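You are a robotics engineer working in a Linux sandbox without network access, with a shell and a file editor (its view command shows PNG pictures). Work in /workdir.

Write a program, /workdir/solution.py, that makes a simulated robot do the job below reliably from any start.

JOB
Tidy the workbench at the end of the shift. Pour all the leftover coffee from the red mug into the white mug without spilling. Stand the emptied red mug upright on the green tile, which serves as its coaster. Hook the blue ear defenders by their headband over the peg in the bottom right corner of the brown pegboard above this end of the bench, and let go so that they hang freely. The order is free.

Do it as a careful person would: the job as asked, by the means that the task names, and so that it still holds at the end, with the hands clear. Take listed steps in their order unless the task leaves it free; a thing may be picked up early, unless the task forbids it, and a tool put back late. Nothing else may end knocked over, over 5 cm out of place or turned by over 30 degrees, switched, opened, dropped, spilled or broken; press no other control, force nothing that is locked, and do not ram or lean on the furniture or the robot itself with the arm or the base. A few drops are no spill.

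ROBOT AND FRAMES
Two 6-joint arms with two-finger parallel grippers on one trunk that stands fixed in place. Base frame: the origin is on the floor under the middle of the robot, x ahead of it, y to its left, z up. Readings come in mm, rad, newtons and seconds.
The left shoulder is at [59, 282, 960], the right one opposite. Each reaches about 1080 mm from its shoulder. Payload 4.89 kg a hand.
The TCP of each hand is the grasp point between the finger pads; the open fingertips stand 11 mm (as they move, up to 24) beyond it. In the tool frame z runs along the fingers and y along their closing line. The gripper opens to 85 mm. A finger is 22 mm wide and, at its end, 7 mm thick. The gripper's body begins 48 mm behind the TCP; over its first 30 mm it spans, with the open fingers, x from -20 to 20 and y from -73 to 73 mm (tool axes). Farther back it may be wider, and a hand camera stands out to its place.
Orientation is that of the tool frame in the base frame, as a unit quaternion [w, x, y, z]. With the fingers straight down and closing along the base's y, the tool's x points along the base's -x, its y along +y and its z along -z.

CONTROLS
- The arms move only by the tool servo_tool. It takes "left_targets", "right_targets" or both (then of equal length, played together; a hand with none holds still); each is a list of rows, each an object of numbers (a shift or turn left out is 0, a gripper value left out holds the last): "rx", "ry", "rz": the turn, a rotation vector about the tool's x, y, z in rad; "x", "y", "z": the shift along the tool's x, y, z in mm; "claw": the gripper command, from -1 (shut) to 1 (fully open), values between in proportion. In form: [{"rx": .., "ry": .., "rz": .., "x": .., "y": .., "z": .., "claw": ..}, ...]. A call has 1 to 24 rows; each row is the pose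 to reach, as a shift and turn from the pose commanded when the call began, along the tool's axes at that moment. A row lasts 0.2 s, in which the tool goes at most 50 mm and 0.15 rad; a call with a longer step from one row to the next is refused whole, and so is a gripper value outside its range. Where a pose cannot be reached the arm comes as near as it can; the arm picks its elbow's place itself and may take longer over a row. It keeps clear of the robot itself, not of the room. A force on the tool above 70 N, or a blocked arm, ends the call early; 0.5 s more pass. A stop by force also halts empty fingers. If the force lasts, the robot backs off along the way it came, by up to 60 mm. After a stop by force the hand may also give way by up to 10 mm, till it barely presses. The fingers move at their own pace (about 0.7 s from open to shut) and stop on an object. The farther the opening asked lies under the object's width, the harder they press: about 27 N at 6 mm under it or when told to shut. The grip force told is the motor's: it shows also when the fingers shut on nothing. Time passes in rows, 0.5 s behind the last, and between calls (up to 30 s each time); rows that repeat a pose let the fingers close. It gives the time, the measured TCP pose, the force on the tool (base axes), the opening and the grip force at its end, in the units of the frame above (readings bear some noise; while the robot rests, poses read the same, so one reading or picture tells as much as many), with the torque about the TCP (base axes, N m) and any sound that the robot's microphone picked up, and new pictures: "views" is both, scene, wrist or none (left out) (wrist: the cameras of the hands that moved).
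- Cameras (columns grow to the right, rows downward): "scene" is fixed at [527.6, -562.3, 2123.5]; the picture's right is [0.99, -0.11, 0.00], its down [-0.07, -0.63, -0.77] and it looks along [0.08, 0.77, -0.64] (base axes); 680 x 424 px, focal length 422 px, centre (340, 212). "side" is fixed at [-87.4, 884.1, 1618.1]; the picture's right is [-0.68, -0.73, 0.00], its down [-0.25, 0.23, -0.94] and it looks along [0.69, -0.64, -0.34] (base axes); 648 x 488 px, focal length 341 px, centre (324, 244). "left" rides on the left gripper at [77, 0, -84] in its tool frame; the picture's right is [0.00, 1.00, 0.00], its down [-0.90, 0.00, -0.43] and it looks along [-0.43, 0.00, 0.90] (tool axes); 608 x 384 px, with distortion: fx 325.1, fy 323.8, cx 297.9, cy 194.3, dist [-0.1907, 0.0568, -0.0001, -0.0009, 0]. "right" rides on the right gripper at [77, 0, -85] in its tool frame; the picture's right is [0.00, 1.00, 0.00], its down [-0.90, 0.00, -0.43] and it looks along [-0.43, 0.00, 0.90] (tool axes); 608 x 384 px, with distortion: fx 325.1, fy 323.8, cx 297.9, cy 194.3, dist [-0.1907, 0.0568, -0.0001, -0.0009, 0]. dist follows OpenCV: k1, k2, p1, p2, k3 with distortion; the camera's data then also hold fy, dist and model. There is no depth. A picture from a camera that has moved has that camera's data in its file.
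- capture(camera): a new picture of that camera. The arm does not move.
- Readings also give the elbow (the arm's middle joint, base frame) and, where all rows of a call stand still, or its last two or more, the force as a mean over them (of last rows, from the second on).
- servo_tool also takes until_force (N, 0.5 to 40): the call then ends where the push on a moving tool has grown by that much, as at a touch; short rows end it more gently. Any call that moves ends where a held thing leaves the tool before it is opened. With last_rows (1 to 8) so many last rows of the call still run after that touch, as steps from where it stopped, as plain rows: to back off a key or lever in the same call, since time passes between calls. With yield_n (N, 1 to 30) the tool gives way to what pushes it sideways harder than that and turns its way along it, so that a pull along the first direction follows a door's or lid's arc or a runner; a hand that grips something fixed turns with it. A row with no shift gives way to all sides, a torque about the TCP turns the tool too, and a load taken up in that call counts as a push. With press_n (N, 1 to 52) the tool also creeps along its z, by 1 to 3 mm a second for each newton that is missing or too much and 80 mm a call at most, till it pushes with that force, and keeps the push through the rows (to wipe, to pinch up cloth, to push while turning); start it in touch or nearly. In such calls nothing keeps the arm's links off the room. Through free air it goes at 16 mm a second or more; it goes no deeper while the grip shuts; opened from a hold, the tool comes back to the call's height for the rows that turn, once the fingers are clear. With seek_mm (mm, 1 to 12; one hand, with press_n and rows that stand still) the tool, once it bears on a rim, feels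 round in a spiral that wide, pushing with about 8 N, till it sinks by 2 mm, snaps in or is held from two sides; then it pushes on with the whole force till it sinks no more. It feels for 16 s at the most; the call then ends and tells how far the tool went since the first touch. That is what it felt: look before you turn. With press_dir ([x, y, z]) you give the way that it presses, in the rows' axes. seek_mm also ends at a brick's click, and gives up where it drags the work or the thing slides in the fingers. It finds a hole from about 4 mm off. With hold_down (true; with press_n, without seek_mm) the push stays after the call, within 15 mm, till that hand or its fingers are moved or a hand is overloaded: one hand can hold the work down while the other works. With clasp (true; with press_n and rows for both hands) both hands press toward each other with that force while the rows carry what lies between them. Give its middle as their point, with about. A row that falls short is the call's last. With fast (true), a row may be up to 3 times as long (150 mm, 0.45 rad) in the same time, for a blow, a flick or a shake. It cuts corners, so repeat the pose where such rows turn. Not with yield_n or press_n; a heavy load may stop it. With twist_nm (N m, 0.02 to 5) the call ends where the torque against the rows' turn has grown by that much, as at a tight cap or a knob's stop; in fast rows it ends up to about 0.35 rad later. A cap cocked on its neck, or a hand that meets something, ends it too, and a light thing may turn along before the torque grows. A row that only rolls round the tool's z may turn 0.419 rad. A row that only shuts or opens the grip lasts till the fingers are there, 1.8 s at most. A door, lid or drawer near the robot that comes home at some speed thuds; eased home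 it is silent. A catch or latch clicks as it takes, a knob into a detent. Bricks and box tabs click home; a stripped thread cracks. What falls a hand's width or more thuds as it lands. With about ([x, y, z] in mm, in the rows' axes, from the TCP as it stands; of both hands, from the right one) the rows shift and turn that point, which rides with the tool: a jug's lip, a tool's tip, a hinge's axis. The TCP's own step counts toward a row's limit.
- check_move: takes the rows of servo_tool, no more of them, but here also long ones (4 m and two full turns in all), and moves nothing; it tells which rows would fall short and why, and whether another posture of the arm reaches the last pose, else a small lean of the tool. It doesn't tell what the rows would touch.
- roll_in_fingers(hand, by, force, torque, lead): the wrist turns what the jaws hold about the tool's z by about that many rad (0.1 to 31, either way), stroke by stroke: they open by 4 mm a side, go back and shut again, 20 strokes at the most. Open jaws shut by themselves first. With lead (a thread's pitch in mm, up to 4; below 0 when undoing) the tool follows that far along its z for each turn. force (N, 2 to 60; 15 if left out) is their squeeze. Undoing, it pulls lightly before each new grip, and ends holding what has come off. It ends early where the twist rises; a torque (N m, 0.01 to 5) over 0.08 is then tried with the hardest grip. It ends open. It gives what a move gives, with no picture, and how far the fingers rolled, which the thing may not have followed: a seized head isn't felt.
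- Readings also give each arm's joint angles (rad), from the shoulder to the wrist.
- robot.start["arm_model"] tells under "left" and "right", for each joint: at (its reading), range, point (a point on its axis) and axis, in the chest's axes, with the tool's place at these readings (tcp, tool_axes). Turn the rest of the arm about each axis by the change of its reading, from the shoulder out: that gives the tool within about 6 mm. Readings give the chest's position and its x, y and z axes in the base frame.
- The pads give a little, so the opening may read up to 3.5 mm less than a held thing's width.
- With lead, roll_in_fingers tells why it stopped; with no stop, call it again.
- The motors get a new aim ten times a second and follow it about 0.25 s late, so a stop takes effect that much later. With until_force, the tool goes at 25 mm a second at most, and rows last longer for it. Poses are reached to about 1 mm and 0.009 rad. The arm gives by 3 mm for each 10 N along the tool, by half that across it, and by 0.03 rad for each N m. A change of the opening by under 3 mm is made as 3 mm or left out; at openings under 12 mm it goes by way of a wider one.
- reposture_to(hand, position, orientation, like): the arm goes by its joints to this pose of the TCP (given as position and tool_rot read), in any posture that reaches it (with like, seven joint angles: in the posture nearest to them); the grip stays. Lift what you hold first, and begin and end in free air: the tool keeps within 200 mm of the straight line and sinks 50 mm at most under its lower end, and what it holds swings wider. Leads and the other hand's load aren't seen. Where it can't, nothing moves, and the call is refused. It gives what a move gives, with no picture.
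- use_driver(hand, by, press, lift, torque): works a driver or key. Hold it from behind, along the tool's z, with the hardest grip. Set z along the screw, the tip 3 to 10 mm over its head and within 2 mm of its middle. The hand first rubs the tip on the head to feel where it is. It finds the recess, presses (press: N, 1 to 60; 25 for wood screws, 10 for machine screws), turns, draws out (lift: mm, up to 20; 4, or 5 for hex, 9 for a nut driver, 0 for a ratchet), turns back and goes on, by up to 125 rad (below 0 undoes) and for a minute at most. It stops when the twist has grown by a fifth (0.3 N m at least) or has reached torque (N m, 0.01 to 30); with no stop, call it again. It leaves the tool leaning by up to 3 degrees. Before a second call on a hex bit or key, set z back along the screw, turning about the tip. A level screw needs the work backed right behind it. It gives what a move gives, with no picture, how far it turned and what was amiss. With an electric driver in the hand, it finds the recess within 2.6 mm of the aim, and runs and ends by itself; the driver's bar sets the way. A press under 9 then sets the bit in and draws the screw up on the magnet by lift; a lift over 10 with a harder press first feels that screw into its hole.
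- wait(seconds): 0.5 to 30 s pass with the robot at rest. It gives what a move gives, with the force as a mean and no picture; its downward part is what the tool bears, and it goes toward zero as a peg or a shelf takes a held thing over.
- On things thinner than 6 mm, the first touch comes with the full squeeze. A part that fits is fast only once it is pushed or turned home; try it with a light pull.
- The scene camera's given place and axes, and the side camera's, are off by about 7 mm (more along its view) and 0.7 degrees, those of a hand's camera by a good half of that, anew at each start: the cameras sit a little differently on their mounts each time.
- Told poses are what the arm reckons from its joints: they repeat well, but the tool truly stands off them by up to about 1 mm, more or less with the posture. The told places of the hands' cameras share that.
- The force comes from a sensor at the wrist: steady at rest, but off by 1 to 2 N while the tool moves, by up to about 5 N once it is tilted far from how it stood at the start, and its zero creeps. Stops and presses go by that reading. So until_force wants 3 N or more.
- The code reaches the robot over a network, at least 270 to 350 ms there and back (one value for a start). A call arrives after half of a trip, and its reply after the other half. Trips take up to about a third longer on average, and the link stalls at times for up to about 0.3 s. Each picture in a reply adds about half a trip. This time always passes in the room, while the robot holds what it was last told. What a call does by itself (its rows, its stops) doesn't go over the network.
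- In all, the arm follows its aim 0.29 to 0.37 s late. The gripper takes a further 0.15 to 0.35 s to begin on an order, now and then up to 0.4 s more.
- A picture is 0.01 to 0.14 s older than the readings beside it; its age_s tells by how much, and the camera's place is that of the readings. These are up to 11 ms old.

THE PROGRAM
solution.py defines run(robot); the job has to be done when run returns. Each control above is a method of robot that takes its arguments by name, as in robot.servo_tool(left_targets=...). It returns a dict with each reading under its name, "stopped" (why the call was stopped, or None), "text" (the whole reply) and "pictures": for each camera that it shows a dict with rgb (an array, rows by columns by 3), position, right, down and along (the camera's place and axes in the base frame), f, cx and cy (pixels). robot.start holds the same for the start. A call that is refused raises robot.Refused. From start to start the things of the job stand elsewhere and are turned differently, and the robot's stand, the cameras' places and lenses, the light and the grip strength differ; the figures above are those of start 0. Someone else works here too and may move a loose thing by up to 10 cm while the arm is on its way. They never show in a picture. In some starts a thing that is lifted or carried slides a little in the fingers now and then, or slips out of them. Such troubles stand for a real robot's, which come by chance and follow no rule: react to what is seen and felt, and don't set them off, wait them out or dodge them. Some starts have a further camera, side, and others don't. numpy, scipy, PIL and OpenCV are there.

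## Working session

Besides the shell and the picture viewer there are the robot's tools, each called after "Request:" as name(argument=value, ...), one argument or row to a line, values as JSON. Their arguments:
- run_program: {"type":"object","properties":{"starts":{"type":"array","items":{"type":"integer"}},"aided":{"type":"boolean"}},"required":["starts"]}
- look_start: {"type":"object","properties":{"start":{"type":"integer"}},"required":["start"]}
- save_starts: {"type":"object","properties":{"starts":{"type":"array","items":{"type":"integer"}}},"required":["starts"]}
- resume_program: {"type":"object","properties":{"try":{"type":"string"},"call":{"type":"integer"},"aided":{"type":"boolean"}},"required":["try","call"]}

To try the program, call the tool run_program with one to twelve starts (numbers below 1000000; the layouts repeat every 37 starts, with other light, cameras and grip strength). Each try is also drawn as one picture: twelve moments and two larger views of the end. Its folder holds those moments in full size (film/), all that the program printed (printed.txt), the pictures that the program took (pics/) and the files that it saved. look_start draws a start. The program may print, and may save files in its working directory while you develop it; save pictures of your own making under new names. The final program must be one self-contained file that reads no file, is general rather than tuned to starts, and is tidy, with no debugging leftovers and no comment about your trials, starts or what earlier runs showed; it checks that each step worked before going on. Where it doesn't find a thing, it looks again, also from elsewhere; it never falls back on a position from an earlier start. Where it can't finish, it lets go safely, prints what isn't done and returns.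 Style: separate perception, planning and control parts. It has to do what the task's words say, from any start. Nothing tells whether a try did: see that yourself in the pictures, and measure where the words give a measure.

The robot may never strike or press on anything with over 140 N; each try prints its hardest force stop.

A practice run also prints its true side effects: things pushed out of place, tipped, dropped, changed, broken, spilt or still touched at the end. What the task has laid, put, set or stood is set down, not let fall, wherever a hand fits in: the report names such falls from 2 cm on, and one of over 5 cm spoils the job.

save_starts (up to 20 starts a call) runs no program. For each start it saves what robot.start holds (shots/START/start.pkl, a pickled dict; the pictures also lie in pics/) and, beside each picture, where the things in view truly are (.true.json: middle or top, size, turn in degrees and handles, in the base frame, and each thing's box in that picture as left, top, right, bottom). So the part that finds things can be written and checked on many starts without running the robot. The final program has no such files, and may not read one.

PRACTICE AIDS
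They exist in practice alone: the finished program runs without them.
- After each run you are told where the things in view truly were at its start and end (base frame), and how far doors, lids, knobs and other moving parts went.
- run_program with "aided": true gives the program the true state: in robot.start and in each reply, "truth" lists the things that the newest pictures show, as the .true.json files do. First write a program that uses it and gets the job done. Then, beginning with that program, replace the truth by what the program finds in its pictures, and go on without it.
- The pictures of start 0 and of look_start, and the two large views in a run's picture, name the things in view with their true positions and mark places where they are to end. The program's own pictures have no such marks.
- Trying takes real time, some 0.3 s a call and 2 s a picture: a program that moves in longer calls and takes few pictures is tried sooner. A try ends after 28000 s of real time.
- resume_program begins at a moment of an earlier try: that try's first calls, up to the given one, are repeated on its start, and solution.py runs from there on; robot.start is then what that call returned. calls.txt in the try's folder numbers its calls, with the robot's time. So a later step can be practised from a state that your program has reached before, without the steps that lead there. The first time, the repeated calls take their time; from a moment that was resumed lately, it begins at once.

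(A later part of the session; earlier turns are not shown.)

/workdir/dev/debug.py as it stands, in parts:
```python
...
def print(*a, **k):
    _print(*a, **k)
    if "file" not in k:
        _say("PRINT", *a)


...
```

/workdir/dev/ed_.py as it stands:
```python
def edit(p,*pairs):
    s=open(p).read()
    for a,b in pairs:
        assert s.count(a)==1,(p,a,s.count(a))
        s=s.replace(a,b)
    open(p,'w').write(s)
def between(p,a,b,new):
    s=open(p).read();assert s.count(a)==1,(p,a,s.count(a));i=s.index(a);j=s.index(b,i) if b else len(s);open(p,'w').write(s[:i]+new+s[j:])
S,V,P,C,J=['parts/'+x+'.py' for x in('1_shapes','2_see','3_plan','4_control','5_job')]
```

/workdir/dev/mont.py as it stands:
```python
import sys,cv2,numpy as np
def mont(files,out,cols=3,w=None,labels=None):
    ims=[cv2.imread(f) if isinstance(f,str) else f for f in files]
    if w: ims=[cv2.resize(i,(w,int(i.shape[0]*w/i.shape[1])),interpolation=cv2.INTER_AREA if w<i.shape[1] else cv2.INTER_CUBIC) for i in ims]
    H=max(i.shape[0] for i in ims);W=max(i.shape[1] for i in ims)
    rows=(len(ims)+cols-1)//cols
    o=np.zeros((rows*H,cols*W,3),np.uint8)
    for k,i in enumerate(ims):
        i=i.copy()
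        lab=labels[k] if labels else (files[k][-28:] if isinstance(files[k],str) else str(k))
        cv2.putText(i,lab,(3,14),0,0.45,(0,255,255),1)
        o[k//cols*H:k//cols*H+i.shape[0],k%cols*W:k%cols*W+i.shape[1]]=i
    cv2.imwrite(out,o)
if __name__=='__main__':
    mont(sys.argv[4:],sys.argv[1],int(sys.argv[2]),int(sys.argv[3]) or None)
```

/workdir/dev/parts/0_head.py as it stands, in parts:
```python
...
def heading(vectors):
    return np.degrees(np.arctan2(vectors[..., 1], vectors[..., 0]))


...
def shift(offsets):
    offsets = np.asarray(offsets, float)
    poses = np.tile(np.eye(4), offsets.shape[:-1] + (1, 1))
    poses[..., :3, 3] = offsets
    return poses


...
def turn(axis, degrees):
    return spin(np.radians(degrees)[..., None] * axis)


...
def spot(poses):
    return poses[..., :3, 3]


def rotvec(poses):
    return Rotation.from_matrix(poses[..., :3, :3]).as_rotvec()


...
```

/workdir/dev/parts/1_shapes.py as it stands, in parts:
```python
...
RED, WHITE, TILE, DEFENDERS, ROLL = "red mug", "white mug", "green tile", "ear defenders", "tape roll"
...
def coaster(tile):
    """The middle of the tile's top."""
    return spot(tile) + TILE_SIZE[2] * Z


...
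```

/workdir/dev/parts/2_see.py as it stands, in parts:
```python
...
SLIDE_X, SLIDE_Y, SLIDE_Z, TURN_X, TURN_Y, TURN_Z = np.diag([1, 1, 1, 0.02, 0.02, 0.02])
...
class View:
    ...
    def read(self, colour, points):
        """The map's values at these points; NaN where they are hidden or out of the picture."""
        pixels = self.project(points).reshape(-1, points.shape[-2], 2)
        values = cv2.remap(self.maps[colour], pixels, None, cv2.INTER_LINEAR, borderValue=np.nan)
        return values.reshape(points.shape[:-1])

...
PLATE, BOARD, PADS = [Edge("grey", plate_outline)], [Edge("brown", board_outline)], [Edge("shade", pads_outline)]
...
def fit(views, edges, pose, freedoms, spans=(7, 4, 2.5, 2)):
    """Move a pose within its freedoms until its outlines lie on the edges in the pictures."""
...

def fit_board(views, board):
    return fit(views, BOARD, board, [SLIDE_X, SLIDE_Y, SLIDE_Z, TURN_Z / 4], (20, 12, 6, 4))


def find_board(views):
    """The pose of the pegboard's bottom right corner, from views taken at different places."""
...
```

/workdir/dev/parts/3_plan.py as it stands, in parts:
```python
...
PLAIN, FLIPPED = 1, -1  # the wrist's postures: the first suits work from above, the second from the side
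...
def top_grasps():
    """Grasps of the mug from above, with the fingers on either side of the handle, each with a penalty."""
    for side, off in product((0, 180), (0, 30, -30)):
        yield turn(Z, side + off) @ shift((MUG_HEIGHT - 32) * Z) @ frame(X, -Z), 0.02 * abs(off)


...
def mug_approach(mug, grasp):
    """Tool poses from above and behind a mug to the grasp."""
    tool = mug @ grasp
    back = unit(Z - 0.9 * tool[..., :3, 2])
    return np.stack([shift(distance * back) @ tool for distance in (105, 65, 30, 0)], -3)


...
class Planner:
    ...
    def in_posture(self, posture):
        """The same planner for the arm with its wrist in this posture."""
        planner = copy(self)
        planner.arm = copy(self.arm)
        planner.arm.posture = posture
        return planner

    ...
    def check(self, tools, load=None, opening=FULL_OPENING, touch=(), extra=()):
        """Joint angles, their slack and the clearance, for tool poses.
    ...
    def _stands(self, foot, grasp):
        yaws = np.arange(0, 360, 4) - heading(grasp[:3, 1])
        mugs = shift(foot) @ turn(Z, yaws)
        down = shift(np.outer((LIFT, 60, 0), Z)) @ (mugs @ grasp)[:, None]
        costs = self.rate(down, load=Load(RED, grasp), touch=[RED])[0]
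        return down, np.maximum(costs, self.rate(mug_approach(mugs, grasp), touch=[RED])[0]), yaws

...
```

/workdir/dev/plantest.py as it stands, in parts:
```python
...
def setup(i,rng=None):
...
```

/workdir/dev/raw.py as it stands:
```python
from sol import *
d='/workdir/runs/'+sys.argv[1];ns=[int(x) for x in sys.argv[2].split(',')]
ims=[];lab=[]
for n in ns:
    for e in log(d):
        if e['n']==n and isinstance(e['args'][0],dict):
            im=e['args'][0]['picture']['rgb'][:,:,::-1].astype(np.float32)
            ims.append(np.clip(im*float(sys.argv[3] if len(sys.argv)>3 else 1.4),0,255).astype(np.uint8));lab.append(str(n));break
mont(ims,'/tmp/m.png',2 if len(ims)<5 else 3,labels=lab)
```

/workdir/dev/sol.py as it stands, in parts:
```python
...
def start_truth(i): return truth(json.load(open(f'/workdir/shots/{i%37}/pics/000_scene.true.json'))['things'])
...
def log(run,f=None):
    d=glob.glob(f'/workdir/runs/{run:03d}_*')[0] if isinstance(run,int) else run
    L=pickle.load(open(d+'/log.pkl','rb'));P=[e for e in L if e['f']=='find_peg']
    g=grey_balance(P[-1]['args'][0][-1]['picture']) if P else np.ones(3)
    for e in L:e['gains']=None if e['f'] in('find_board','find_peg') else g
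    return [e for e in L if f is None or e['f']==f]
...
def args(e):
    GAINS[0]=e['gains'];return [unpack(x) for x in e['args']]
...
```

View /tmp/m.png

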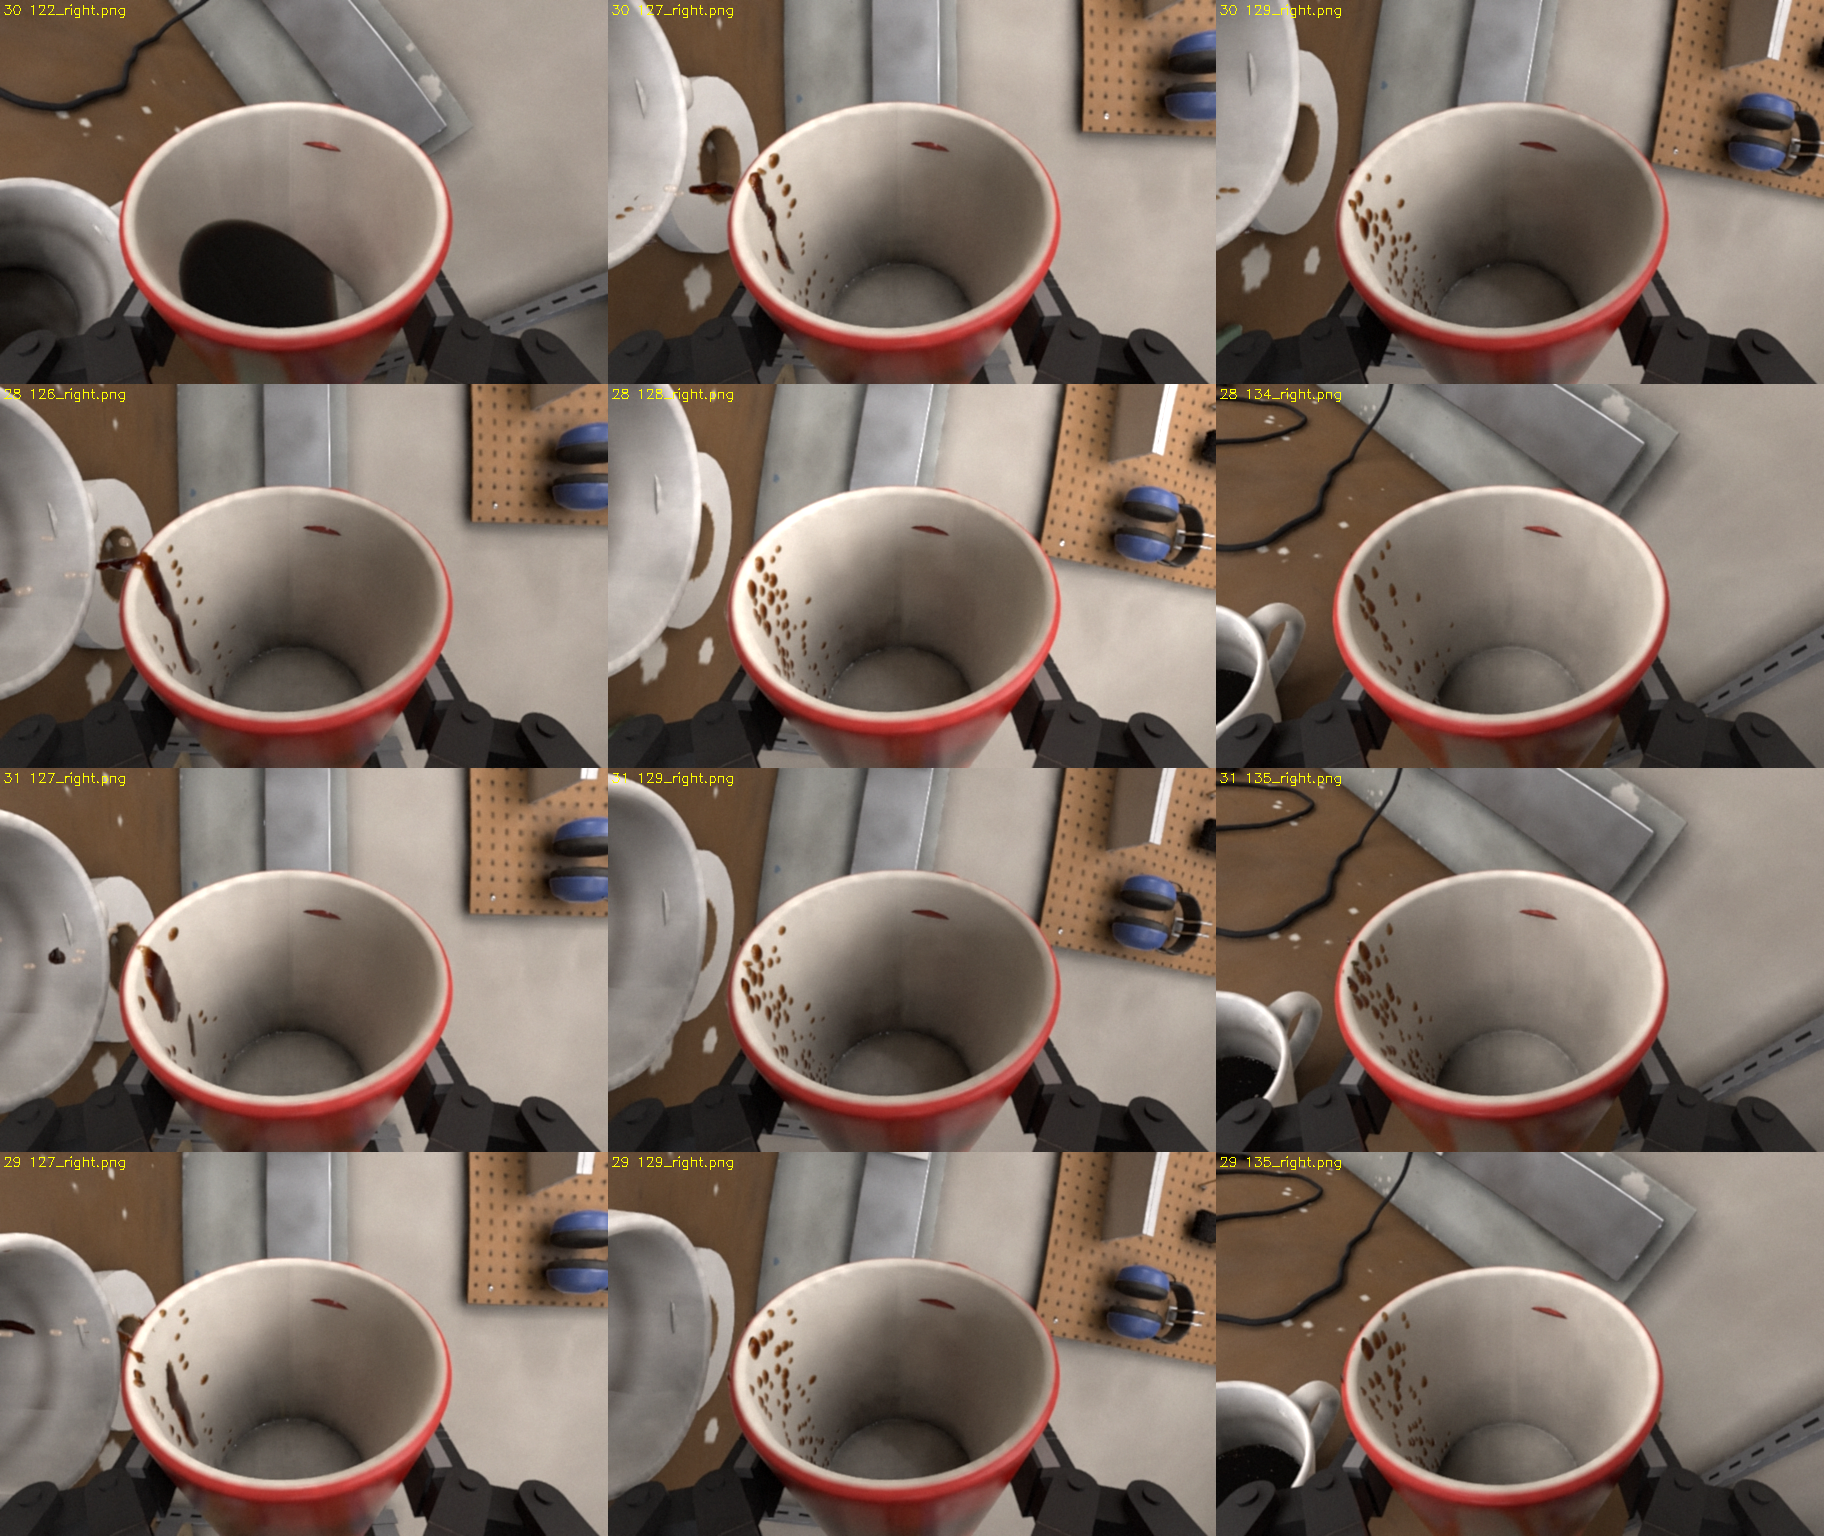

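```bash
cd /workdir/dev; export OMP_NUM_THREADS=1; cat plantest.py; grep -h "find_peg" ../runs/0[12]*/trace.txt | cut -c1-120 | sort -u | head -40
```

```text
from sol import *
ROLLS=pickle.load(open('rollpos.pkl','rb'))
def setup(i,rng=None):
    s=pickle.load(open(f'/workdir/shots/{i}/start.pkl','rb'));th,peg,room=start_truth(i);th[ROLL]=shift(ROLLS[i]);moved=''
    if rng is not None:
        for _ in range(200):
            n=[RED,WHITE,TILE][rng.integers(3)];T=shift(rng.uniform(40,100)*outward(rng.uniform(0,360)))@th[n]@turn(Z,rng.uniform(-30,30))
            l=spot(inv(room)@T)
            if -650<l[0]<-90 and l[1]>-215 and all(norm(spot(T)[:2]-spot(P)[:2])>130 for k,P in th.items() if k!=n):th[n]=T;moved=f'{n} {l[:2]}';break
    side='left' if room[1,3]>0 else 'right';P=Planner(Arm(side,s),th,lambda poses:True);P.room=room
    O=Arm('right' if side=='left' else 'left',s);P.other_arm=O.body(shift([330,O.sign*400,1330])@frame(-X,-Z))
    return P,th,peg,room,moved
def test(i,rng=None,verbose=True):
    P,th,peg,room,moved=setup(i,rng);del th[DEFENDERS];out=[];t0=time.time()
    cur=shift([450,P.arm.sign*330,1330])@frame(-X,-Z);ry=heading(room[:3,0])
    def rows(p,v=18,w=3.2):
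        d,a=apart(p.route[:-1],p.route[1:]);return int(np.maximum(d/v,a/w).sum())
    def info(p,**k):
        j,sl,g=P.check(p.poses,**k);return f'[s{sl.min():.2f} g{g.min():.0f} r{rows(p)}]'
    def look(n,d=300):
        nonlocal cur
        t=spot(th[n])*[1,1,0]+920*Z;p=P.look_down(cur,t,d);cur=p.poses[0];out.append(f'L{np.degrees(np.arccos(unit(spot(cur@CAMERA_MOUNT)-t)[2])):.0f}')
    try:
        look(WHITE);look(RED);a=P.mug_turn();out.append(f'turn {a}')
        if a: p=P.pick_to_turn(cur,a);th[RED]=th[RED]@turn(Z,a);cur=mug_approach(th[RED],p.choice)[0]
        P.approach_flip(cur);P=P.in_posture(FLIPPED);cur=P.arm.threshold()[1]
        look(RED)
        p=P.pick_to_pour(cur);G=p.choice;L=Load(RED,G)
        out.append(f'mug p{-np.degrees(np.arcsin(G[2,2])):.0f} o{heading(G[:3,2]):.0f} h{heading(p.poses[-1][:3,2])-ry:.0f}'+info(p,touch=[RED]))
        cur=shift(LIFT*Z)@p.poses[-1]
        p=P.peek(cur,spot(th[WHITE])+70*Z,L,P.pour(cur,L).poses[0]);cur=p.poses[0];out.append(f'pk{rows(p)}')
        p=P.pour(cur,L);l=wrapped(p.choice[1]-heading(G[:3,2]));out.append(f'pour h{wrapped(p.choice[0]-l-ry):.0f} l{l:.0f}'+info(p,load=L,opening=78));cur=p.poses[0]
        try:P.stand(cur,coaster(th[TILE]),L)
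        except NoWay:
            p=P.put_back(cur,L);th[RED]=p.choice;cur=mug_approach(th[RED],G)[0];P.approach_flip(cur);P=P.in_posture(PLAIN);cur=P.arm.threshold()[1];look(RED)
            p=P.pick_to_stand(cur);G=p.choice;L=Load(RED,G);cur=shift(LIFT*Z)@p.poses[-1];out.append('REGRASP')
        p=P.peek(cur,spot(th[TILE]),L,P.stand(cur,coaster(th[TILE]),L).poses[0]);cur=p.poses[0];out.append(f'pk{rows(p)}')
        p=P.stand(cur,coaster(th[TILE]),L);out.append(f'stand h{heading(p.poses[-1][:3,2])-ry:.0f}'+info(p,load=L,touch=[RED]))
        th[RED]=resting(RED,coaster(th[TILE]),p.choice);cur=mug_approach(th[RED],G)[0];look(RED)
        ok=True
    except Setback as e: out.append('FAIL '+str(e));ok=False
    if verbose or not ok:print(i,moved,' '.join(out),f'{time.time()-t0:.0f}s',flush=True)
    return ok
if __name__=='__main__':
    if sys.argv[1]=='rand':
        rng=np.random.default_rng(int(sys.argv[2]));print(sum(test(i,rng,False) for i in range(37)))
    else:
        for i in(range(int(sys.argv[2]),37,2) if sys.argv[1]=='all' else map(int,sys.argv[1:])):test(i)
[21s #11] find_peg [1024.9  329.7 1601.5] yaw -1 board [1028.6  248.6 1298.5] yaw -1 0.1s
[21s #11] find_peg [1025.8  383.2 1601.1] yaw 0 board [1032.4  300.9 1296.5] yaw 0 0.1s
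[21s #11] find_peg [1026.3  330.6 1600.3] yaw -0 board [1030.7  248.8 1295.7] yaw -0 0.1s
[21s #11] find_peg [1026.3  383.3 1602.3] yaw 0 board [1031.9  300.6 1298.3] yaw 0 0.1s
[21s #11] find_peg [1027.1  383.8 1601. ] yaw 1 board [1031.8  301.1 1296.8] yaw 1 0.1s
[22s #11] find_peg [1026.8  332.5 1602.5] yaw 0 board [1030.   250.7 1300.3] yaw 0 0.1s
[23s #16] find_peg [1025.8  383.  1602.2] yaw 0 board [1032.2  300.8 1298.3] yaw 0 0.1s
[24s #16] find_peg [1025.7  331.7 1602.4] yaw 0 board [1029.8  250.4 1300.6] yaw 0 0.1s
[27s #15] find_peg [ 960.9 -487.5 1600.9] yaw -44 board [ 905.9 -546.9 1299.7] yaw -44 0.1s
[28s #15] find_peg [1001.5 -530.4 1603.4] yaw -45 board [ 941.3 -587.7 1298.2] yaw -45 0.1s
[30s #22] find_peg [ 996.8 -526.  1601.9] yaw -45 board [ 940.8 -587.  1298.3] yaw -45 0.1s
[32s #22] find_peg [ 990.1 -455.9 1603.6] yaw -47 board [ 934.7 -515.  1303.7] yaw -47 0.1s
[38s #19] find_peg [1025.4  379.9 1604.9] yaw -1 board [1028.5  298.7 1302.8] yaw -1 0.1s
[41s #28] find_peg [1023.4  380.3 1603.6] yaw -1 board [1028.1  298.8 1302.7] yaw -1 0.1s
[58s #29] find_peg [ 991.5 -456.3 1604.6] yaw -45 board [ 941.1 -519.1 1304.8] yaw -45 0.1s
```

```bash
cd /workdir/dev; export OMP_NUM_THREADS=1; cat > yaw.py <<'E'
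from sol import *
seen=set()
for d in sorted(glob.glob('/workdir/runs/*')):
    if not os.path.exists(d+'/log.pkl'):continue
    try:E=log(d,'find_peg')
    except Exception as ex:continue
    if not E:continue
    e=E[-1];i=int(d.split('start')[1]);views,board=args(e);th,peg,room=start_truth(i)
    key=(i,round(board[0,3],0))
    if key in seen:continue
    seen.add(key)
    def er(b):
        D=inv(room)@b;return f'{spot(D)-1300*Z} yaw {heading(D[:3,0]):5.1f} roll {np.degrees(rotvec(D)[:2])}'
    b2=fit(views,BOARD,board,[SLIDE_X,SLIDE_Y,SLIDE_Z,TURN_Z/4,TURN_X/4],(12,6,4,4))
    b3=fit(views,BOARD,board,[SLIDE_X,SLIDE_Y,SLIDE_Z,TURN_Z/4],(12,6,4,4))
    print(d[-11:],len(views),er(board),'|',er(b3),'|',er(b2),'peg',spot(inv(peg)@e['result']))
E
python3 yaw.py
```

```text
/009_start0 2 [12.5  2.   2.2] yaw   4.1 roll [0. 0.] | [ 8.  -2.7 -4.8] yaw  -1.1 roll [0. 0.] | [ 8.2 -3.5 -5.1] yaw  -1.4 roll [-0.2 -0. ] peg [-17.7  -7.7   0.1]
/010_start0 2 [ 5.  -0.4 -3.2] yaw   0.5 roll [0. 0.] | [ 3.9 -0.8 -2.1] yaw   0.6 roll [0. 0.] | [ 3.8 -1.7 -2. ] yaw   0.2 roll [-0.2 -0. ] peg [-1.3  1.5 -0.8]
/010_start1 2 [ 4.7 -1.4 -3.9] yaw   0.2 roll [0. 0.] | [ 3.9 -1.5 -2.9] yaw   0.3 roll [0. 0.] | [ 3.9 -2.2 -2.8] yaw   0.1 roll [-0.2 -0. ] peg [ 0.5  0.9 -0.8]
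010_start17 2 [ 0.7 -3.   4.9] yaw  -0.2 roll [0. 0.] | [ 1.1 -3.4  2.9] yaw  -0.4 roll [0. 0.] | [ 1.1 -3.   2.9] yaw  -0.2 roll [ 0.1 -0. ] peg [-2.3 -1.6  1.5]
011_start15 2 [ 2.8 -2.7 -3.2] yaw   0.0 roll [0. 0.] | [ 2.5 -1.7 -1.1] yaw   0.1 roll [0. 0.] | [ 2.6 -2.2 -1.1] yaw  -0.1 roll [-0.1 -0. ] peg [-0.5 -0.3 -0.4]
011_start19 2 [ 4.2 -1.8 -2. ] yaw   0.0 roll [0. 0.] | [ 3.6 -1.5 -2.7] yaw  -0.3 roll [0. 0.] | [ 3.6 -1.3 -2.8] yaw  -0.2 roll [0. 0.] peg [1.5 1.  0.4]
/011_start2 2 [ 5.  -1.4 -1.8] yaw   0.3 roll [0. 0.] | [ 4.3 -1.3 -0.7] yaw   0.3 roll [0. 0.] | [ 4.3 -2.  -0.7] yaw   0.0 roll [-0.2 -0. ] peg [-1.7  1.1  0.1]
011_start23 2 [ 3.4 -4.9 -4.9] yaw  -0.7 roll [0. 0.] | [ 3.1 -4.2 -3.9] yaw  -0.6 roll [0. 0.] | [ 3.2 -3.7 -4. ] yaw  -0.4 roll [ 0.1 -0. ] peg [ 1.1 -2.8 -1.8]
011_start25 2 [ 1.3 -2.   0.6] yaw  -0.5 roll [0. 0.] | [ 1.6 -2.3 -0. ] yaw  -0.5 roll [0. 0.] | [ 1.6 -1.6 -0. ] yaw  -0.2 roll [ 0.2 -0. ] peg [-1.4 -0.2  0.1]
011_start29 3 [ 2.6 -0.2 -2.7] yaw   0.8 roll [0. 0.] | [ 5.9 -0.3 -5.2] yaw   0.7 roll [0. 0.] | [ 5.3 -1.5 -4.8] yaw   0.2 roll [-0.3 -0. ] peg [-6.8 -1.3 -3.2]
/011_start3 5 [ 2.4 -2.8 -1. ] yaw  -1.0 roll [0. 0.] | [ 2.6 -3.6 -2.1] yaw  -1.0 roll [0. 0.] | [ 2.7 -2.  -2.1] yaw  -0.3 roll [ 0.4 -0. ] peg [-0.6 -1.4 -1.5]
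/011_start4 2 [ 3.5 -3.9 -2.8] yaw  -0.3 roll [0. 0.] | [ 3.1 -2.4 -1.1] yaw  -0.4 roll [0. 0.] | [ 3.1 -1.7 -1.2] yaw  -0.1 roll [ 0.2 -0. ] peg [-0.2 -1.   0.1]Traceback (most recent call last):
  File "/workdir/dev/yaw.py", line 16, in <module>
    print(d[-11:],len(views),er(board),'|',er(b3),'|',er(b2),'peg',spot(inv(peg)@e['result']))
                                                                        ~~~~~~~~^~~~~~~~~~~~
ValueError: matmul: Input operand 1 does not have enough dimensions (has 0, gufunc core with signature (n?,k),(k,m?)->(n?,m?) requires 1)
```

```bash
cd /workdir/dev; export OMP_NUM_THREADS=1; sed -i "s/    if not E:continue/    if not E or E[-1]['result'] is None:continue/" yaw.py; python3 yaw.py | tail -n +13
```

```text
/011_start6 2 [ 4.9 -0.4 -4.9] yaw   0.3 roll [0. 0.] | [ 3.9 -0.6 -3.7] yaw   0.5 roll [0. 0.] | [ 3.7 -1.4 -3.6] yaw   0.1 roll [-0.2 -0. ] peg [-2.8  1.4 -2.4]
/011_start8 2 [ 6.2 -3.9  4.5] yaw  -0.9 roll [0. 0.] | [ 4.7 -3.6  1.5] yaw  -0.6 roll [0. 0.] | [ 4.8 -3.2  1.5] yaw  -0.4 roll [ 0.1 -0. ] peg [ 3.5 -1.9  3.4]
/018_start5 2 [ 0.4  2.2 -0.3] yaw   1.2 roll [0. 0.] | [ 6.2  1.4 -3.2] yaw   1.4 roll [0. 0.] | [ 4.5 -0.4 -2.1] yaw   0.5 roll [-0.5 -0. ] peg [-2.8  3.1 -1.1]
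019_start32 2 [ 3.7 -3.2 -4.3] yaw  -0.4 roll [0. 0.] | [ 3.3 -3.1 -3.7] yaw  -0.4 roll [0. 0.] | [ 3.3 -3.  -3.7] yaw  -0.3 roll [ 0. -0.] peg [-0.7 -1.4 -1.7]
019_start34 2 [ 1.5 -3.3  2.8] yaw  -0.6 roll [0. 0.] | [ 1.2 -2.6  2.5] yaw  -0.6 roll [0. 0.] | [ 1.2 -1.8  2.5] yaw  -0.3 roll [ 0.2 -0. ] peg [-1.6 -2.1  2.9]
019_start36 2 [ 3.  -1.3  0.3] yaw   0.1 roll [0. 0.] | [ 3.5 -1.5 -0.3] yaw   0.1 roll [0. 0.] | [ 3.5 -1.4 -0.3] yaw   0.1 roll [0. 0.] peg [-0.2  0.5  0.5]
/027_start8 2 [-1.1 -5.1  3.7] yaw  -1.9 roll [0. 0.] | [ 5.8 -2.8 -0.6] yaw  -1.9 roll [0. 0.] | [ 7.1  1.4 -1.3] yaw  -0.4 roll [ 0.9 -0. ] peg [-3.7 -4.1  1.6]
```

```bash
cd /workdir/dev; export OMP_NUM_THREADS=1; cat > e6.py <<'E'
from ed_ import *
edit(V,('''def fit_board(views, board):
    return fit(views, BOARD, board, [SLIDE_X, SLIDE_Y, SLIDE_Z, TURN_Z / 4], (20, 12, 6, 4))
''','''def fit_board(views, board):
    """The board hangs plumb, but may show askew by as much as the camera sits askew."""
    seen = fit(views, BOARD, board, [SLIDE_X, SLIDE_Y, SLIDE_Z, TURN_Z / 4], (20, 12, 6, 4))
    return fit(views, BOARD, seen, [SLIDE_X, SLIDE_Y, SLIDE_Z, TURN_Z / 4, TURN_X / 4], (6, 4, 4))
'''))
E
cat > st8.py <<'E'
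from plantest import *
P,th,peg,room,_=setup(8);del th[DEFENDERS]
L=log('/workdir/runs/027_start8');board=args([e for e in L if e['f']=='find_peg'][0])[1]
H=[e for e in L if e['f']=='find_held' and e['n']==103][0];a=args(H);G=inv(H['result'])@a[1]
for nm,R in(('true',room),('est',shift(-board[2,3]*Z)@board)):
    P.room=R
    for post,gs in((FLIPPED,[G]),(PLAIN,[g for g,_ in top_grasps()])):
        Q=P.in_posture(post)
        for g in gs:
            for along in(0,-25,25):
                down,c,yaws=Q._stands(coaster(th[TILE])+along*th[TILE][:3,0],g)
                mugs=shift(coaster(th[TILE])+along*th[TILE][:3,0])@turn(Z,yaws)
                seq=np.concatenate([down,mug_approach(mugs,g)],1)
                j,sl,gap=Q.check(seq.reshape(-1,4,4),touch=[RED]);sl=sl.reshape(len(yaws),-1).min(1);gap=gap.reshape(len(yaws),-1).min(1)
                k=np.argmax(np.where(sl>0,gap,-99))
                print(nm,post,along,'n',np.isfinite(c).sum(),'best gap',gap[k].round(1),'slack',sl[k].round(2),'head',heading(seq[k,2,:3,2]).round())
E
python3 st8.py
```

```text
true -1 0 n 1 best gap 9.0 slack 0.46 head -34.0
true -1 -25 n 2 best gap 10.4 slack 0.48 head -30.0
true -1 25 n 1 best gap 0.6 slack 0.44 head -38.0
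true 1 0 n 0 best gap -64.1 slack 0.68 head 0.0
true 1 -25 n 0 best gap -58.1 slack 0.67 head 0.0
true 1 25 n 0 best gap -64.3 slack 0.68 head 0.0
true 1 0 n 0 best gap -64.1 slack 0.68 head 0.0
true 1 -25 n 0 best gap -58.1 slack 0.67 head 0.0
true 1 25 n 0 best gap -64.3 slack 0.68 head 0.0
true 1 0 n 0 best gap -64.1 slack 0.68 head 0.0
true 1 -25 n 0 best gap -58.1 slack 0.67 head 0.0
true 1 25 n 0 best gap -64.3 slack 0.68 head 0.0
true 1 0 n 0 best gap -64.1 slack 0.68 head 0.0
true 1 -25 n 0 best gap -58.1 slack 0.67 head 0.0
true 1 25 n 0 best gap -64.3 slack 0.68 head 0.0
true 1 0 n 0 best gap -64.1 slack 0.68 head 0.0
true 1 -25 n 0 best gap -58.1 slack 0.67 head 0.0
true 1 25 n 0 best gap -64.3 slack 0.68 head 0.0
true 1 0 n 0 best gap -64.1 slack 0.68 head 0.0
true 1 -25 n 0 best gap -58.1 slack 0.67 head 0.0
true 1 25 n 0 best gap -64.3 slack 0.68 head 0.0
est -1 0 n 0 best gap -6.8 slack 0.46 head -34.0
est -1 -25 n 1 best gap 4.6 slack 0.48 head -30.0
est -1 25 n 0 best gap -12.9 slack 0.36 head -42.0
est 1 0 n 0 best gap -64.1 slack 0.68 head 0.0
est 1 -25 n 0 best gap -63.9 slack 0.67 head 0.0
est 1 25 n 0 best gap -64.3 slack 0.68 head 0.0
est 1 0 n 0 best gap -64.1 slack 0.68 head 0.0
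est 1 -25 n 0 best gap -63.9 slack 0.67 head 0.0
est 1 25 n 0 best gap -64.3 slack 0.68 head 0.0
est 1 0 n 0 best gap -64.1 slack 0.68 head 0.0
est 1 -25 n 0 best gap -63.9 slack 0.67 head 0.0
est 1 25 n 0 best gap -64.3 slack 0.68 head 0.0
est 1 0 n 0 best gap -64.1 slack 0.68 head 0.0
est 1 -25 n 0 best gap -63.9 slack 0.67 head 0.0
est 1 25 n 0 best gap -64.3 slack 0.68 head 0.0
est 1 0 n 0 best gap -64.1 slack 0.68 head 0.0
est 1 -25 n 0 best gap -63.9 slack 0.67 head 0.0
est 1 25 n 0 best gap -64.3 slack 0.68 head 0.0
est 1 0 n 0 best gap -64.1 slack 0.68 head 0.0
est 1 -25 n 0 best gap -63.9 slack 0.67 head 0.0
est 1 25 n 0 best gap -64.3 slack 0.68 head 0.0
```

```bash
cd /workdir/dev; export OMP_NUM_THREADS=1; python3 - <<'E'
import re
s=open('plantest.py').read()
s=s.replace("side='left' if room[1,3]>0 else 'right';","side=os.environ.get('SIDE') or ('left' if room[1,3]>0 else 'right');")
open('plantest.py','w').write(s)
E
(python3 plantest.py 5 8 19 29 > /tmp/a.txt &  SIDE=left python3 plantest.py 5 8 19 29 > /tmp/b.txt; wait); cat /tmp/a.txt /tmp/b.txt; (python3 plantest.py all 0 > /tmp/a.txt &  python3 plantest.py all 1 > /tmp/b.txt; wait); cat /tmp/a.txt /tmp/b.txt | sort -n
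```

```text
5  L0 L0 turn -115 L12 mug p20 o0 h50[s0.20 g6 r13] pk9 pour h23 l-90[s0.45 g11 r6] pk12 stand h7[s0.43 g11 r12] L12 9s
8  L0 L0 turn 0 L12 mug p20 o18 h50[s0.19 g6 r12] pk11 pour h35 l90[s0.39 g12 r6] pk15 stand h11[s0.54 g7 r11] L12 7s
19  L0 L0 turn 140 L12 mug p20 o0 h40[s0.16 g6 r12] pk17 pour h39 l-90[s0.67 g12 r5] pk21 stand h19[s0.44 g14 r11] L12 5s
29  L0 L0 turn 85 L12 mug p20 o18 h52[s0.25 g6 r13] pk10 pour h43 l90[s0.48 g11 r6] pk17 stand h23[s0.41 g14 r11] L12 5s
5  L0 L0 turn -170 L12 mug p20 o0 h-5[s0.62 g15 r12] pk12 pour h-9 l-90[s0.68 g12 r5] pk8 stand h-1[s0.17 g11 r13] L36 5s
8  L0 L0 turn 0 L24 mug p20 o-18 h14[s0.60 g6 r18] pk11 pour h23 l-90[s0.42 g11 r6] pk21 stand h-9[s0.34 g14 r11] L36 5s
19  L12 L0 FAIL there is no clear way to take the red mug 1s
29  L0 L0 turn 0 L12 mug p20 o50 h-1[s0.62 g16 r12] pk7 pour h-13 l90[s0.36 g12 r5] pk17 stand h-41[s0.47 g14 r11] L24 5s
0  L0 L0 turn 0 L12 mug p20 o50 h-55[s0.18 g6 r16] pk16 pour h-10 l90[s0.48 g12 r5] pk16 stand h-30[s0.64 g14 r11] L24 4s
1  L0 L0 turn 100 L12 mug p20 o0 h-55[s0.34 g6 r16] pk16 pour h-10 l90[s0.41 g11 r5] pk12 stand h-30[s0.66 g14 r11] L24 6s
2  L0 L0 turn -140 L12 mug p20 o18 h-22[s0.34 g6 r12] pk12 pour h22 l90[s0.35 g10 r6] pk13 stand h2[s0.67 g14 r11] L12 7s
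3  L0 L0 turn -165 L12 mug p20 o0 h-48[s0.41 g6 r15] pk9 pour h-26 l90[s0.25 g12 r5] pk15 stand h-30[s0.65 g14 r11] L24 5s
4  L0 L0 turn 0 L12 mug p20 o18 h-42[s0.38 g6 r14] pk10 pour h-18 l90[s0.35 g11 r5] pk16 stand h-26[s0.69 g14 r11] L24 6s
5  L0 L0 turn -115 L12 mug p20 o0 h50[s0.20 g6 r13] pk9 pour h23 l-90[s0.45 g11 r6] pk12 stand h7[s0.43 g11 r12] L12 6s
6  L0 L0 turn 160 L12 mug p20 o0 h-33[s0.35 g6 r16] pk13 pour h-14 l-90[s0.65 g12 r5] pk4 stand h-22[s0.61 g14 r15] L24 5s
7  L0 L0 turn -80 L12 mug p20 o0 h-12[s0.20 g21 r12] pk10 pour h2 l-90[s0.32 g12 r6] pk16 stand h6[s0.58 g14 r11] L12 6s
8  L0 L0 turn 0 L12 mug p20 o18 h50[s0.19 g6 r12] pk11 pour h35 l90[s0.39 g12 r6] pk15 stand h11[s0.54 g7 r11] L12 6s
9  L0 L0 turn 160 L12 mug p20 o18 h0[s0.23 g20 r12] pk11 pour h-10 l90[s0.51 g11 r5] pk9 stand h-22[s0.69 g14 r11] L24 5s
10  L0 L0 turn -115 L12 mug p20 o0 h-34[s0.51 g6 r13] pk10 pour h-2 l90[s0.56 g12 r6] pk14 stand h-22[s0.71 g14 r11] L24 6s
11  L0 L0 turn 0 L12 mug p20 o0 h-9[s0.50 g6 r12] pk15 pour h18 l-90[s0.43 g12 r6] pk13 stand h-22[s0.38 g14 r15] L36 5s
12  L0 L0 turn 0 L12 mug p20 o-50 h-11[s0.32 g13 r12] pk12 pour h10 l-90[s0.35 g11 r6] pk18 stand h-14[s0.68 g14 r11] L12 6s
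13  L0 L0 turn 0 L12 mug p20 o50 h-63[s0.18 g6 r14] pk18 pour h-10 l90[s0.50 g12 r5] pk16 stand h-34[s0.66 g14 r11] L24 5s
14  L0 L0 turn -100 L12 mug p20 o0 h-34[s0.43 g6 r13] pk10 pour h-2 l90[s0.55 g11 r6] pk13 stand h-18[s0.70 g14 r11] L24 6s
15  L0 L0 turn 75 L12 mug p20 o0 h-56[s0.28 g6 r13] pk16 pour h-10 l90[s0.43 g11 r5] pk14 stand h-42[s0.59 g14 r11] L12 7s
16  L0 L0 turn 100 L12 mug p20 o0 h-56[s0.26 g6 r17] pk16 pour h-10 l90[s0.49 g11 r5] pk13 stand h-30[s0.66 g14 r11] L24 5s
17  L0 L0 turn 115 L12 mug p20 o0 h-49[s0.30 g6 r15] pk18 pour h-14 l-90[s0.66 g12 r5] pk6 stand h-26[s0.58 g14 r15] L24 5s
18  L0 L0 turn 90 L12 mug p20 o0 h-60[s0.22 g6 r13] pk12 pour h-26 l90[s0.18 g12 r5] pk15 stand h-26[s0.56 g14 r15] L24 5s
19  L0 L0 turn 140 L12 mug p20 o0 h40[s0.16 g6 r12] pk17 pour h39 l-90[s0.67 g12 r5] pk21 stand h19[s0.44 g14 r11] L12 5s
20  L0 L0 turn 135 L12 mug p20 o35 h-13[s0.42 g6 r12] pk18 pour h-10 l90[s0.68 g11 r5] pk24 stand h6[s0.54 g14 r16] L12 4s
21  L0 L0 turn -40 L12 mug p20 o-18 h-34[s0.34 g21 r12] pk10 pour h2 l-90[s0.15 g11 r16] pk9 stand h-18[s0.67 g14 r11] L12 6s
22  L0 L0 turn -105 L12 mug p20 o0 h-30[s0.29 g21 r12] pk14 pour h6 l90[s0.64 g12 r5] pk12 stand h-18[s0.71 g14 r11] L24 5s
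23  L0 L0 turn 90 L12 mug p20 o0 h-19[s0.25 g21 r12] pk17 pour h-6 l-90[s0.65 g11 r6] pk4 stand h-26[s0.70 g14 r11] L24 5s
24  L0 L0 turn 120 L12 mug p20 o0 h-23[s0.29 g6 r12] pk10 pour h6 l90[s0.40 g12 r5] pk13 stand h-22[s0.70 g14 r12] L24 7s
25  L0 L0 turn 170 L12 mug p20 o0 h-4[s0.63 g6 r13] pk7 pour h6 l90[s0.61 g11 r5] pk13 stand h-18[s0.66 g14 r11] L24 5s
26  L0 L0 turn -95 L12 mug p20 o0 h-8[s0.49 g6 r12] pk11 pour h14 l90[s0.67 g12 r5] pk14 stand h-18[s0.72 g14 r11] L24 5s
27  L0 L0 turn 0 L12 mug p20 o18 h-50[s0.33 g6 r15] pk12 pour h-18 l90[s0.43 g12 r5] pk7 stand h-26[s0.69 g14 r11] L24 6s
28  L0 L0 turn 140 L12 mug p20 o0 h-23[s0.19 g6 r12] pk8 pour h-10 l90[s0.38 g12 r5] pk12 stand h-34[s0.65 g14 r11] L24 7s
29  L0 L0 turn 85 L12 mug p20 o18 h52[s0.25 g6 r13] pk10 pour h43 l90[s0.48 g11 r6] pk17 stand h23[s0.41 g14 r11] L12 6s
30  L0 L0 turn -115 L12 mug p20 o0 h-21[s0.37 g14 r13] pk12 pour h22 l90[s0.55 g10 r6] pk16 stand h-6[s0.61 g14 r11] L12 7s
31  L0 L0 turn 0 L12 mug p20 o-50 h-17[s0.52 g6 r14] pk15 pour h10 l-90[s0.37 g12 r6] pk4 stand h-18[s0.67 g14 r11] L12 6s
32  L0 L0 turn 0 L12 mug p20 o50 h-72[s0.07 g6 r17] pk18 pour h-18 l90[s0.35 g12 r5] pk13 stand h-38[s0.62 g14 r11] L12 6s
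33  L0 L0 turn 0 L12 mug p20 o0 h4[s0.49 g6 r14] pk8 pour h-2 l90[s0.65 g12 r5] pk10 stand h-18[s0.71 g14 r11] L24 5s
34  L0 L0 turn -105 L12 mug p20 o0 h-18[s0.35 g16 r12] pk14 pour h-6 l-90[s0.57 g12 r6] pk10 stand h-38[s0.42 g13 r15] L24 5s
35  L0 L0 turn 80 L12 mug p20 o0 h-52[s0.24 g6 r16] pk12 pour h-18 l90[s0.35 g11 r5] pk13 stand h-34[s0.59 g14 r11] L12 6s
36  L0 L0 turn 0 L12 mug p20 o35 h-57[s0.06 g6 r22] pk11 pour h-26 l90[s0.22 g11 r5] pk7 stand h-30[s0.66 g14 r11] L24 5s
```

```bash
cd /workdir/runs; grep -n "" 019_start2/trace.txt | sed -n '/pick_to_turn/,$p' | head -32 | cut -c1-220; echo; grep "find_held\|PRINT" 027_start2/trace.txt | cut -c1-150
```

```text
42:[119s #47] go left pick_to_turn [ 423.   100.4 1028. ] at [ 0.  0. 63.] z [0.0, 0.0, -1.0] plan 0.3s
43:[123s #49] find red mug [421.8 100.7 860. ] yaw 102 1.00 ERR [-2.   0.8  0.5] yaw 2 tilt 0 0.2s
44:[126s #51] find red mug [422.1 100.9 860. ] yaw 102 0.97 ERR [-1.8  1.   0.5] yaw 2 tilt 0 0.2s
45:[131s #52]    {'until_force': 5} [422.2, 100.6, 923.1] F [-0.4, 0.2, 0.7] w 85.2 None
46:[133s #53]    {} [422.2, 100.5, 924.1] F [0.6, 1.2, 4.5] w 77.5 None
47:[149s #57]    {'until_force': 4} [422.2, 101.3, 924.1] F [0.4, 0.2, 0.0] w 77.5 stopped in row 5 (left hand): the force on the tool changed by as much as was asked; the commanded pose now li
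48:[151s #58]    {} [422.2, 101.4, 924.1] F [0.0, -0.2, 0.4] w 85.2 None
49:[155s #59] go left approach_flip [ 399.4   63.2 1285.3] at [ 399.4   63.2 1285.3] z [-0.36, -0.92, -0.14] plan 0.2s
50:[162s #61]    reposture {'hand': 'left', 'position': [575.0884642259196, 63.20323945130184, 1353.5733934261968], 'orientation': [0.3119826354485403, 0.4706250715165179, -0.45602375379387633, 0.687910759629763], 'like'
51:[162s #61] go left look_down [ 343.5  129.5 1101.2] at [ 343.5  129.5 1101.2] z [0.49, -0.18, -0.85] plan 0.2s
52:[167s #63] find red mug [420.4 101.6 860. ] yaw -39 1.00 ERR [-0.2 -1.   0.5] yaw 1 tilt 0 0.2s
53:[167s #63] find white mug [494.6 324.8 860. ] yaw 69 1.00 ERR [-2.8 -1.   0.5] yaw 1 tilt 0 0.1s
54:[169s #64]    {} [342.9, 128.2, 1100.8] F [0.5, 0.1, 0.8] w 85.2 None
55:[169s #64] go left pick_to_pour [363.6 123.4 997.5] at [-3.6 -1.2 49.4] z [0.89, 0.29, -0.34] plan 2.0s
56:[174s #66] find red mug [421.4 101.6 860. ] yaw -39 1.00 ERR [ 0.8 -1.   0.5] yaw 1 tilt 0 0.2s
57:[177s #68] find red mug [421.2 101.7 860. ] yaw -39 1.00 ERR [ 0.6 -1.   0.5] yaw 1 tilt 0 0.2s
58:[181s #69]    {'until_force': 5} [418.4, 103.8, 909.2] F [-0.2, 0.5, 1.5] w 85.2 None
59:[183s #70]    {} [418.1, 103.7, 909.4] F [-0.4, 0.7, 1.4] w 77.5 None
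60:[187s #71]    {} [417.2, 103.9, 1021.1] F [-0.1, 0.9, 1.3] w 28.1 stopped in row 16 (left hand): the held thing left the tool; the commanded pose is now the measured one
61:[187s #71] PRINT Trying again: the left arm was stopped in row 16 (left hand): the held thing left the tool; the commanded pose is now the measured one.
62:[189s #72]    {} [417.3, 103.9, 1021.2] F [0.0, 0.8, 1.2] w 85.2 None
63:[189s #72] go left approach_flip [ 575.1   63.2 1353.6] at [ 575.1   63.2 1353.6] z [0.36, -0.92, 0.14] plan 0.2s
64:[196s #74]    reposture {'hand': 'left', 'position': [399.4191561669937, 63.20323945130184, 1285.2767554878371], 'orientation': [-0.4706250715165179, -0.3119826354485403, 0.687910759629763, -0.45602375379387633], 'lik
65:[196s #74] go left look_down [ 528.3  353.1 1114.6] at [ 528.3  353.1 1114.6] z [-0.26, -0.21, -0.94] plan 0.2s
66:[200s #76] find white mug [495.9 326.6 860. ] yaw 69 0.96 ERR [-1.5  0.8  0.5] yaw 1 tilt 0 0.1s
67:[200s #76] go left look_down [ 455.   130.  1114.6] at [ 455.   130.  1114.6] z [-0.26, -0.21, -0.94] plan 0.2s
68:[204s #78] find red mug None  0.2s
69:[204s #78] go left look_down [ 616.8  528.8 1254.6] at [ 616.8  528.8 1254.6] z [0.33, -0.0, -0.94] plan 0.2s
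70:[212s #81] find red mug None  0.2s
71:[212s #81] go left look_down [ 628.5  257.2 1254.6] at [ 628.5  257.2 1254.6] z [0.26, -0.21, -0.94] plan 0.2s
72:[217s #83] find red mug None  0.3s
73:[217s #83] go left look_down [ 470.1  393.2 1254.6] at [ 470.1  393.2 1254.6] z [0.31, -0.11, -0.94] plan 0.1s

[64s #35] find_held ear defenders 0.82 d [ 1.9  2.  -1.6] rot [0.3 0.8 0.3] ERR [-1.4  1.9  1.6] yaw 0 tilt 0 handle@[ -0.9 138.5  -1.9] 0.3s
[69s #37] find_held ear defenders 0.77 d [0.  0.1 1.4] rot [ 0.4 -0.7 -0.1] ERR [-1.   1.2 -0.1] yaw 0 tilt 0 handle@[ -0.9 137.4  -1.3] 0.3s
[86s #42] find_held ear defenders 0.87 d [2.5 0.3 7.7] rot [-0.7  3.1 -0.1] ERR [-0.7  0.2  1.4] yaw -0 tilt 80 handle@[ -0.3 137.5  -0.3] 0.2s
[89s #44] find_held ear defenders 0.88 d [-0.6  0.   0.4] rot [0.  0.  0.1] ERR [-0.1 -0.3  2.3] yaw 0 tilt 83 handle@[ -1.  136.6  -0.1] 0.3s
[96s #47] find_held ear defenders 0.86 d [-0.7 -0.   0.2] rot [-0.1 -6.  -0.1] ERR [-0.7 -0.4  2.4] yaw -0 tilt 90 handle@[ -0.8 137.2  -0.5] 0.3s
[102s #50] find_held ear defenders 0.80 d [ 1.7 -0.2 -1. ] rot [ 0.  -0.2  0. ] ERR [-1.3 -0.3  0.7] yaw -0 tilt 90 handle@[ -1.2 139.   -0.7] 0.3s
[193s #90] find_held red mug 1.00 d [ 0.8 -0.6 -1.5] rot [-0.  -0.3  0. ] ERR [ 0.4 -0.1  0.6] yaw 0 tilt 0 0.1s
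[198s #92] find_held red mug 0.96 d [-0.  0.  0.] rot [ 0.  0. -0.] ERR [0.3 0.  1.1] yaw 0 tilt 0 0.1s
[204s #96] find_held red mug 0.99 d [ 0.1 -0.   0. ] rot [-0.  0. -0.] ERR [-0.2  0.4  1. ] yaw 0 tilt 25 0.1s
[209s #99] find_held red mug 0.98 d [-0.1 -0.  -0.2] rot [-0.  -0.1  0. ] ERR [ 0.4 -0.2  0.5] yaw 0 tilt 25 0.1s
[213s #101] find_held red mug 0.93 d [-0.   0.  -0.1] rot [-0. -0. -0.] ERR [0.1 0.4 0.9] yaw -0 tilt 45 0.1s
[218s #103] find_held red mug 0.93 d [-0. -0. -0.] rot [ 0. -0. -0.] ERR [-0.7  0.5  0.3] yaw -1 tilt 59 0.1s
[224s #105] find_held red mug 0.88 d [-0.1 -0.  -0.3] rot [-0.  -0.2  0. ] ERR [-0.6 -0.1  0.3] yaw -0 tilt 74 0.1s
[230s #107] find_held red mug 0.81 d [-0.1 -0.  -0.2] rot [-0.  -0.1  0. ] ERR [ 0.2  0.4 -0. ] yaw -1 tilt 88 0.1s
[235s #109] find_held red mug 0.78 d [-0.1 -0.  -0.1] rot [-0.  -0.1  0. ] ERR [-0.7 -0.1 -0.1] yaw -1 tilt 102 0.1s
[254s #117] find_held red mug 0.96 d [ 0.6 -0.  -0.2] rot [-0.   0.7  0. ] ERR [0.8 0.6 0.3] yaw 4 tilt 26 0.1s
[262s #121] find_held red mug 0.93 d [-0.6 -0.1  0.1] rot [-0. -1. -0.] ERR [0.9 2.  0.6] yaw 7 tilt 1 0.1s
[268s #124] find_held red mug 1.00 d [ 0.1  0.1 -0.5] rot [-0.  -0.4  0. ] ERR [1.5 1.4 0.6] yaw 7 tilt 0 0.1s
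[278s #129] PRINT All done.
```

```bash
cd /workdir/dev; export OMP_NUM_THREADS=1; python3 raw.py 027_start19 105,107,118,121,165,177
```

```text
(no output)
```

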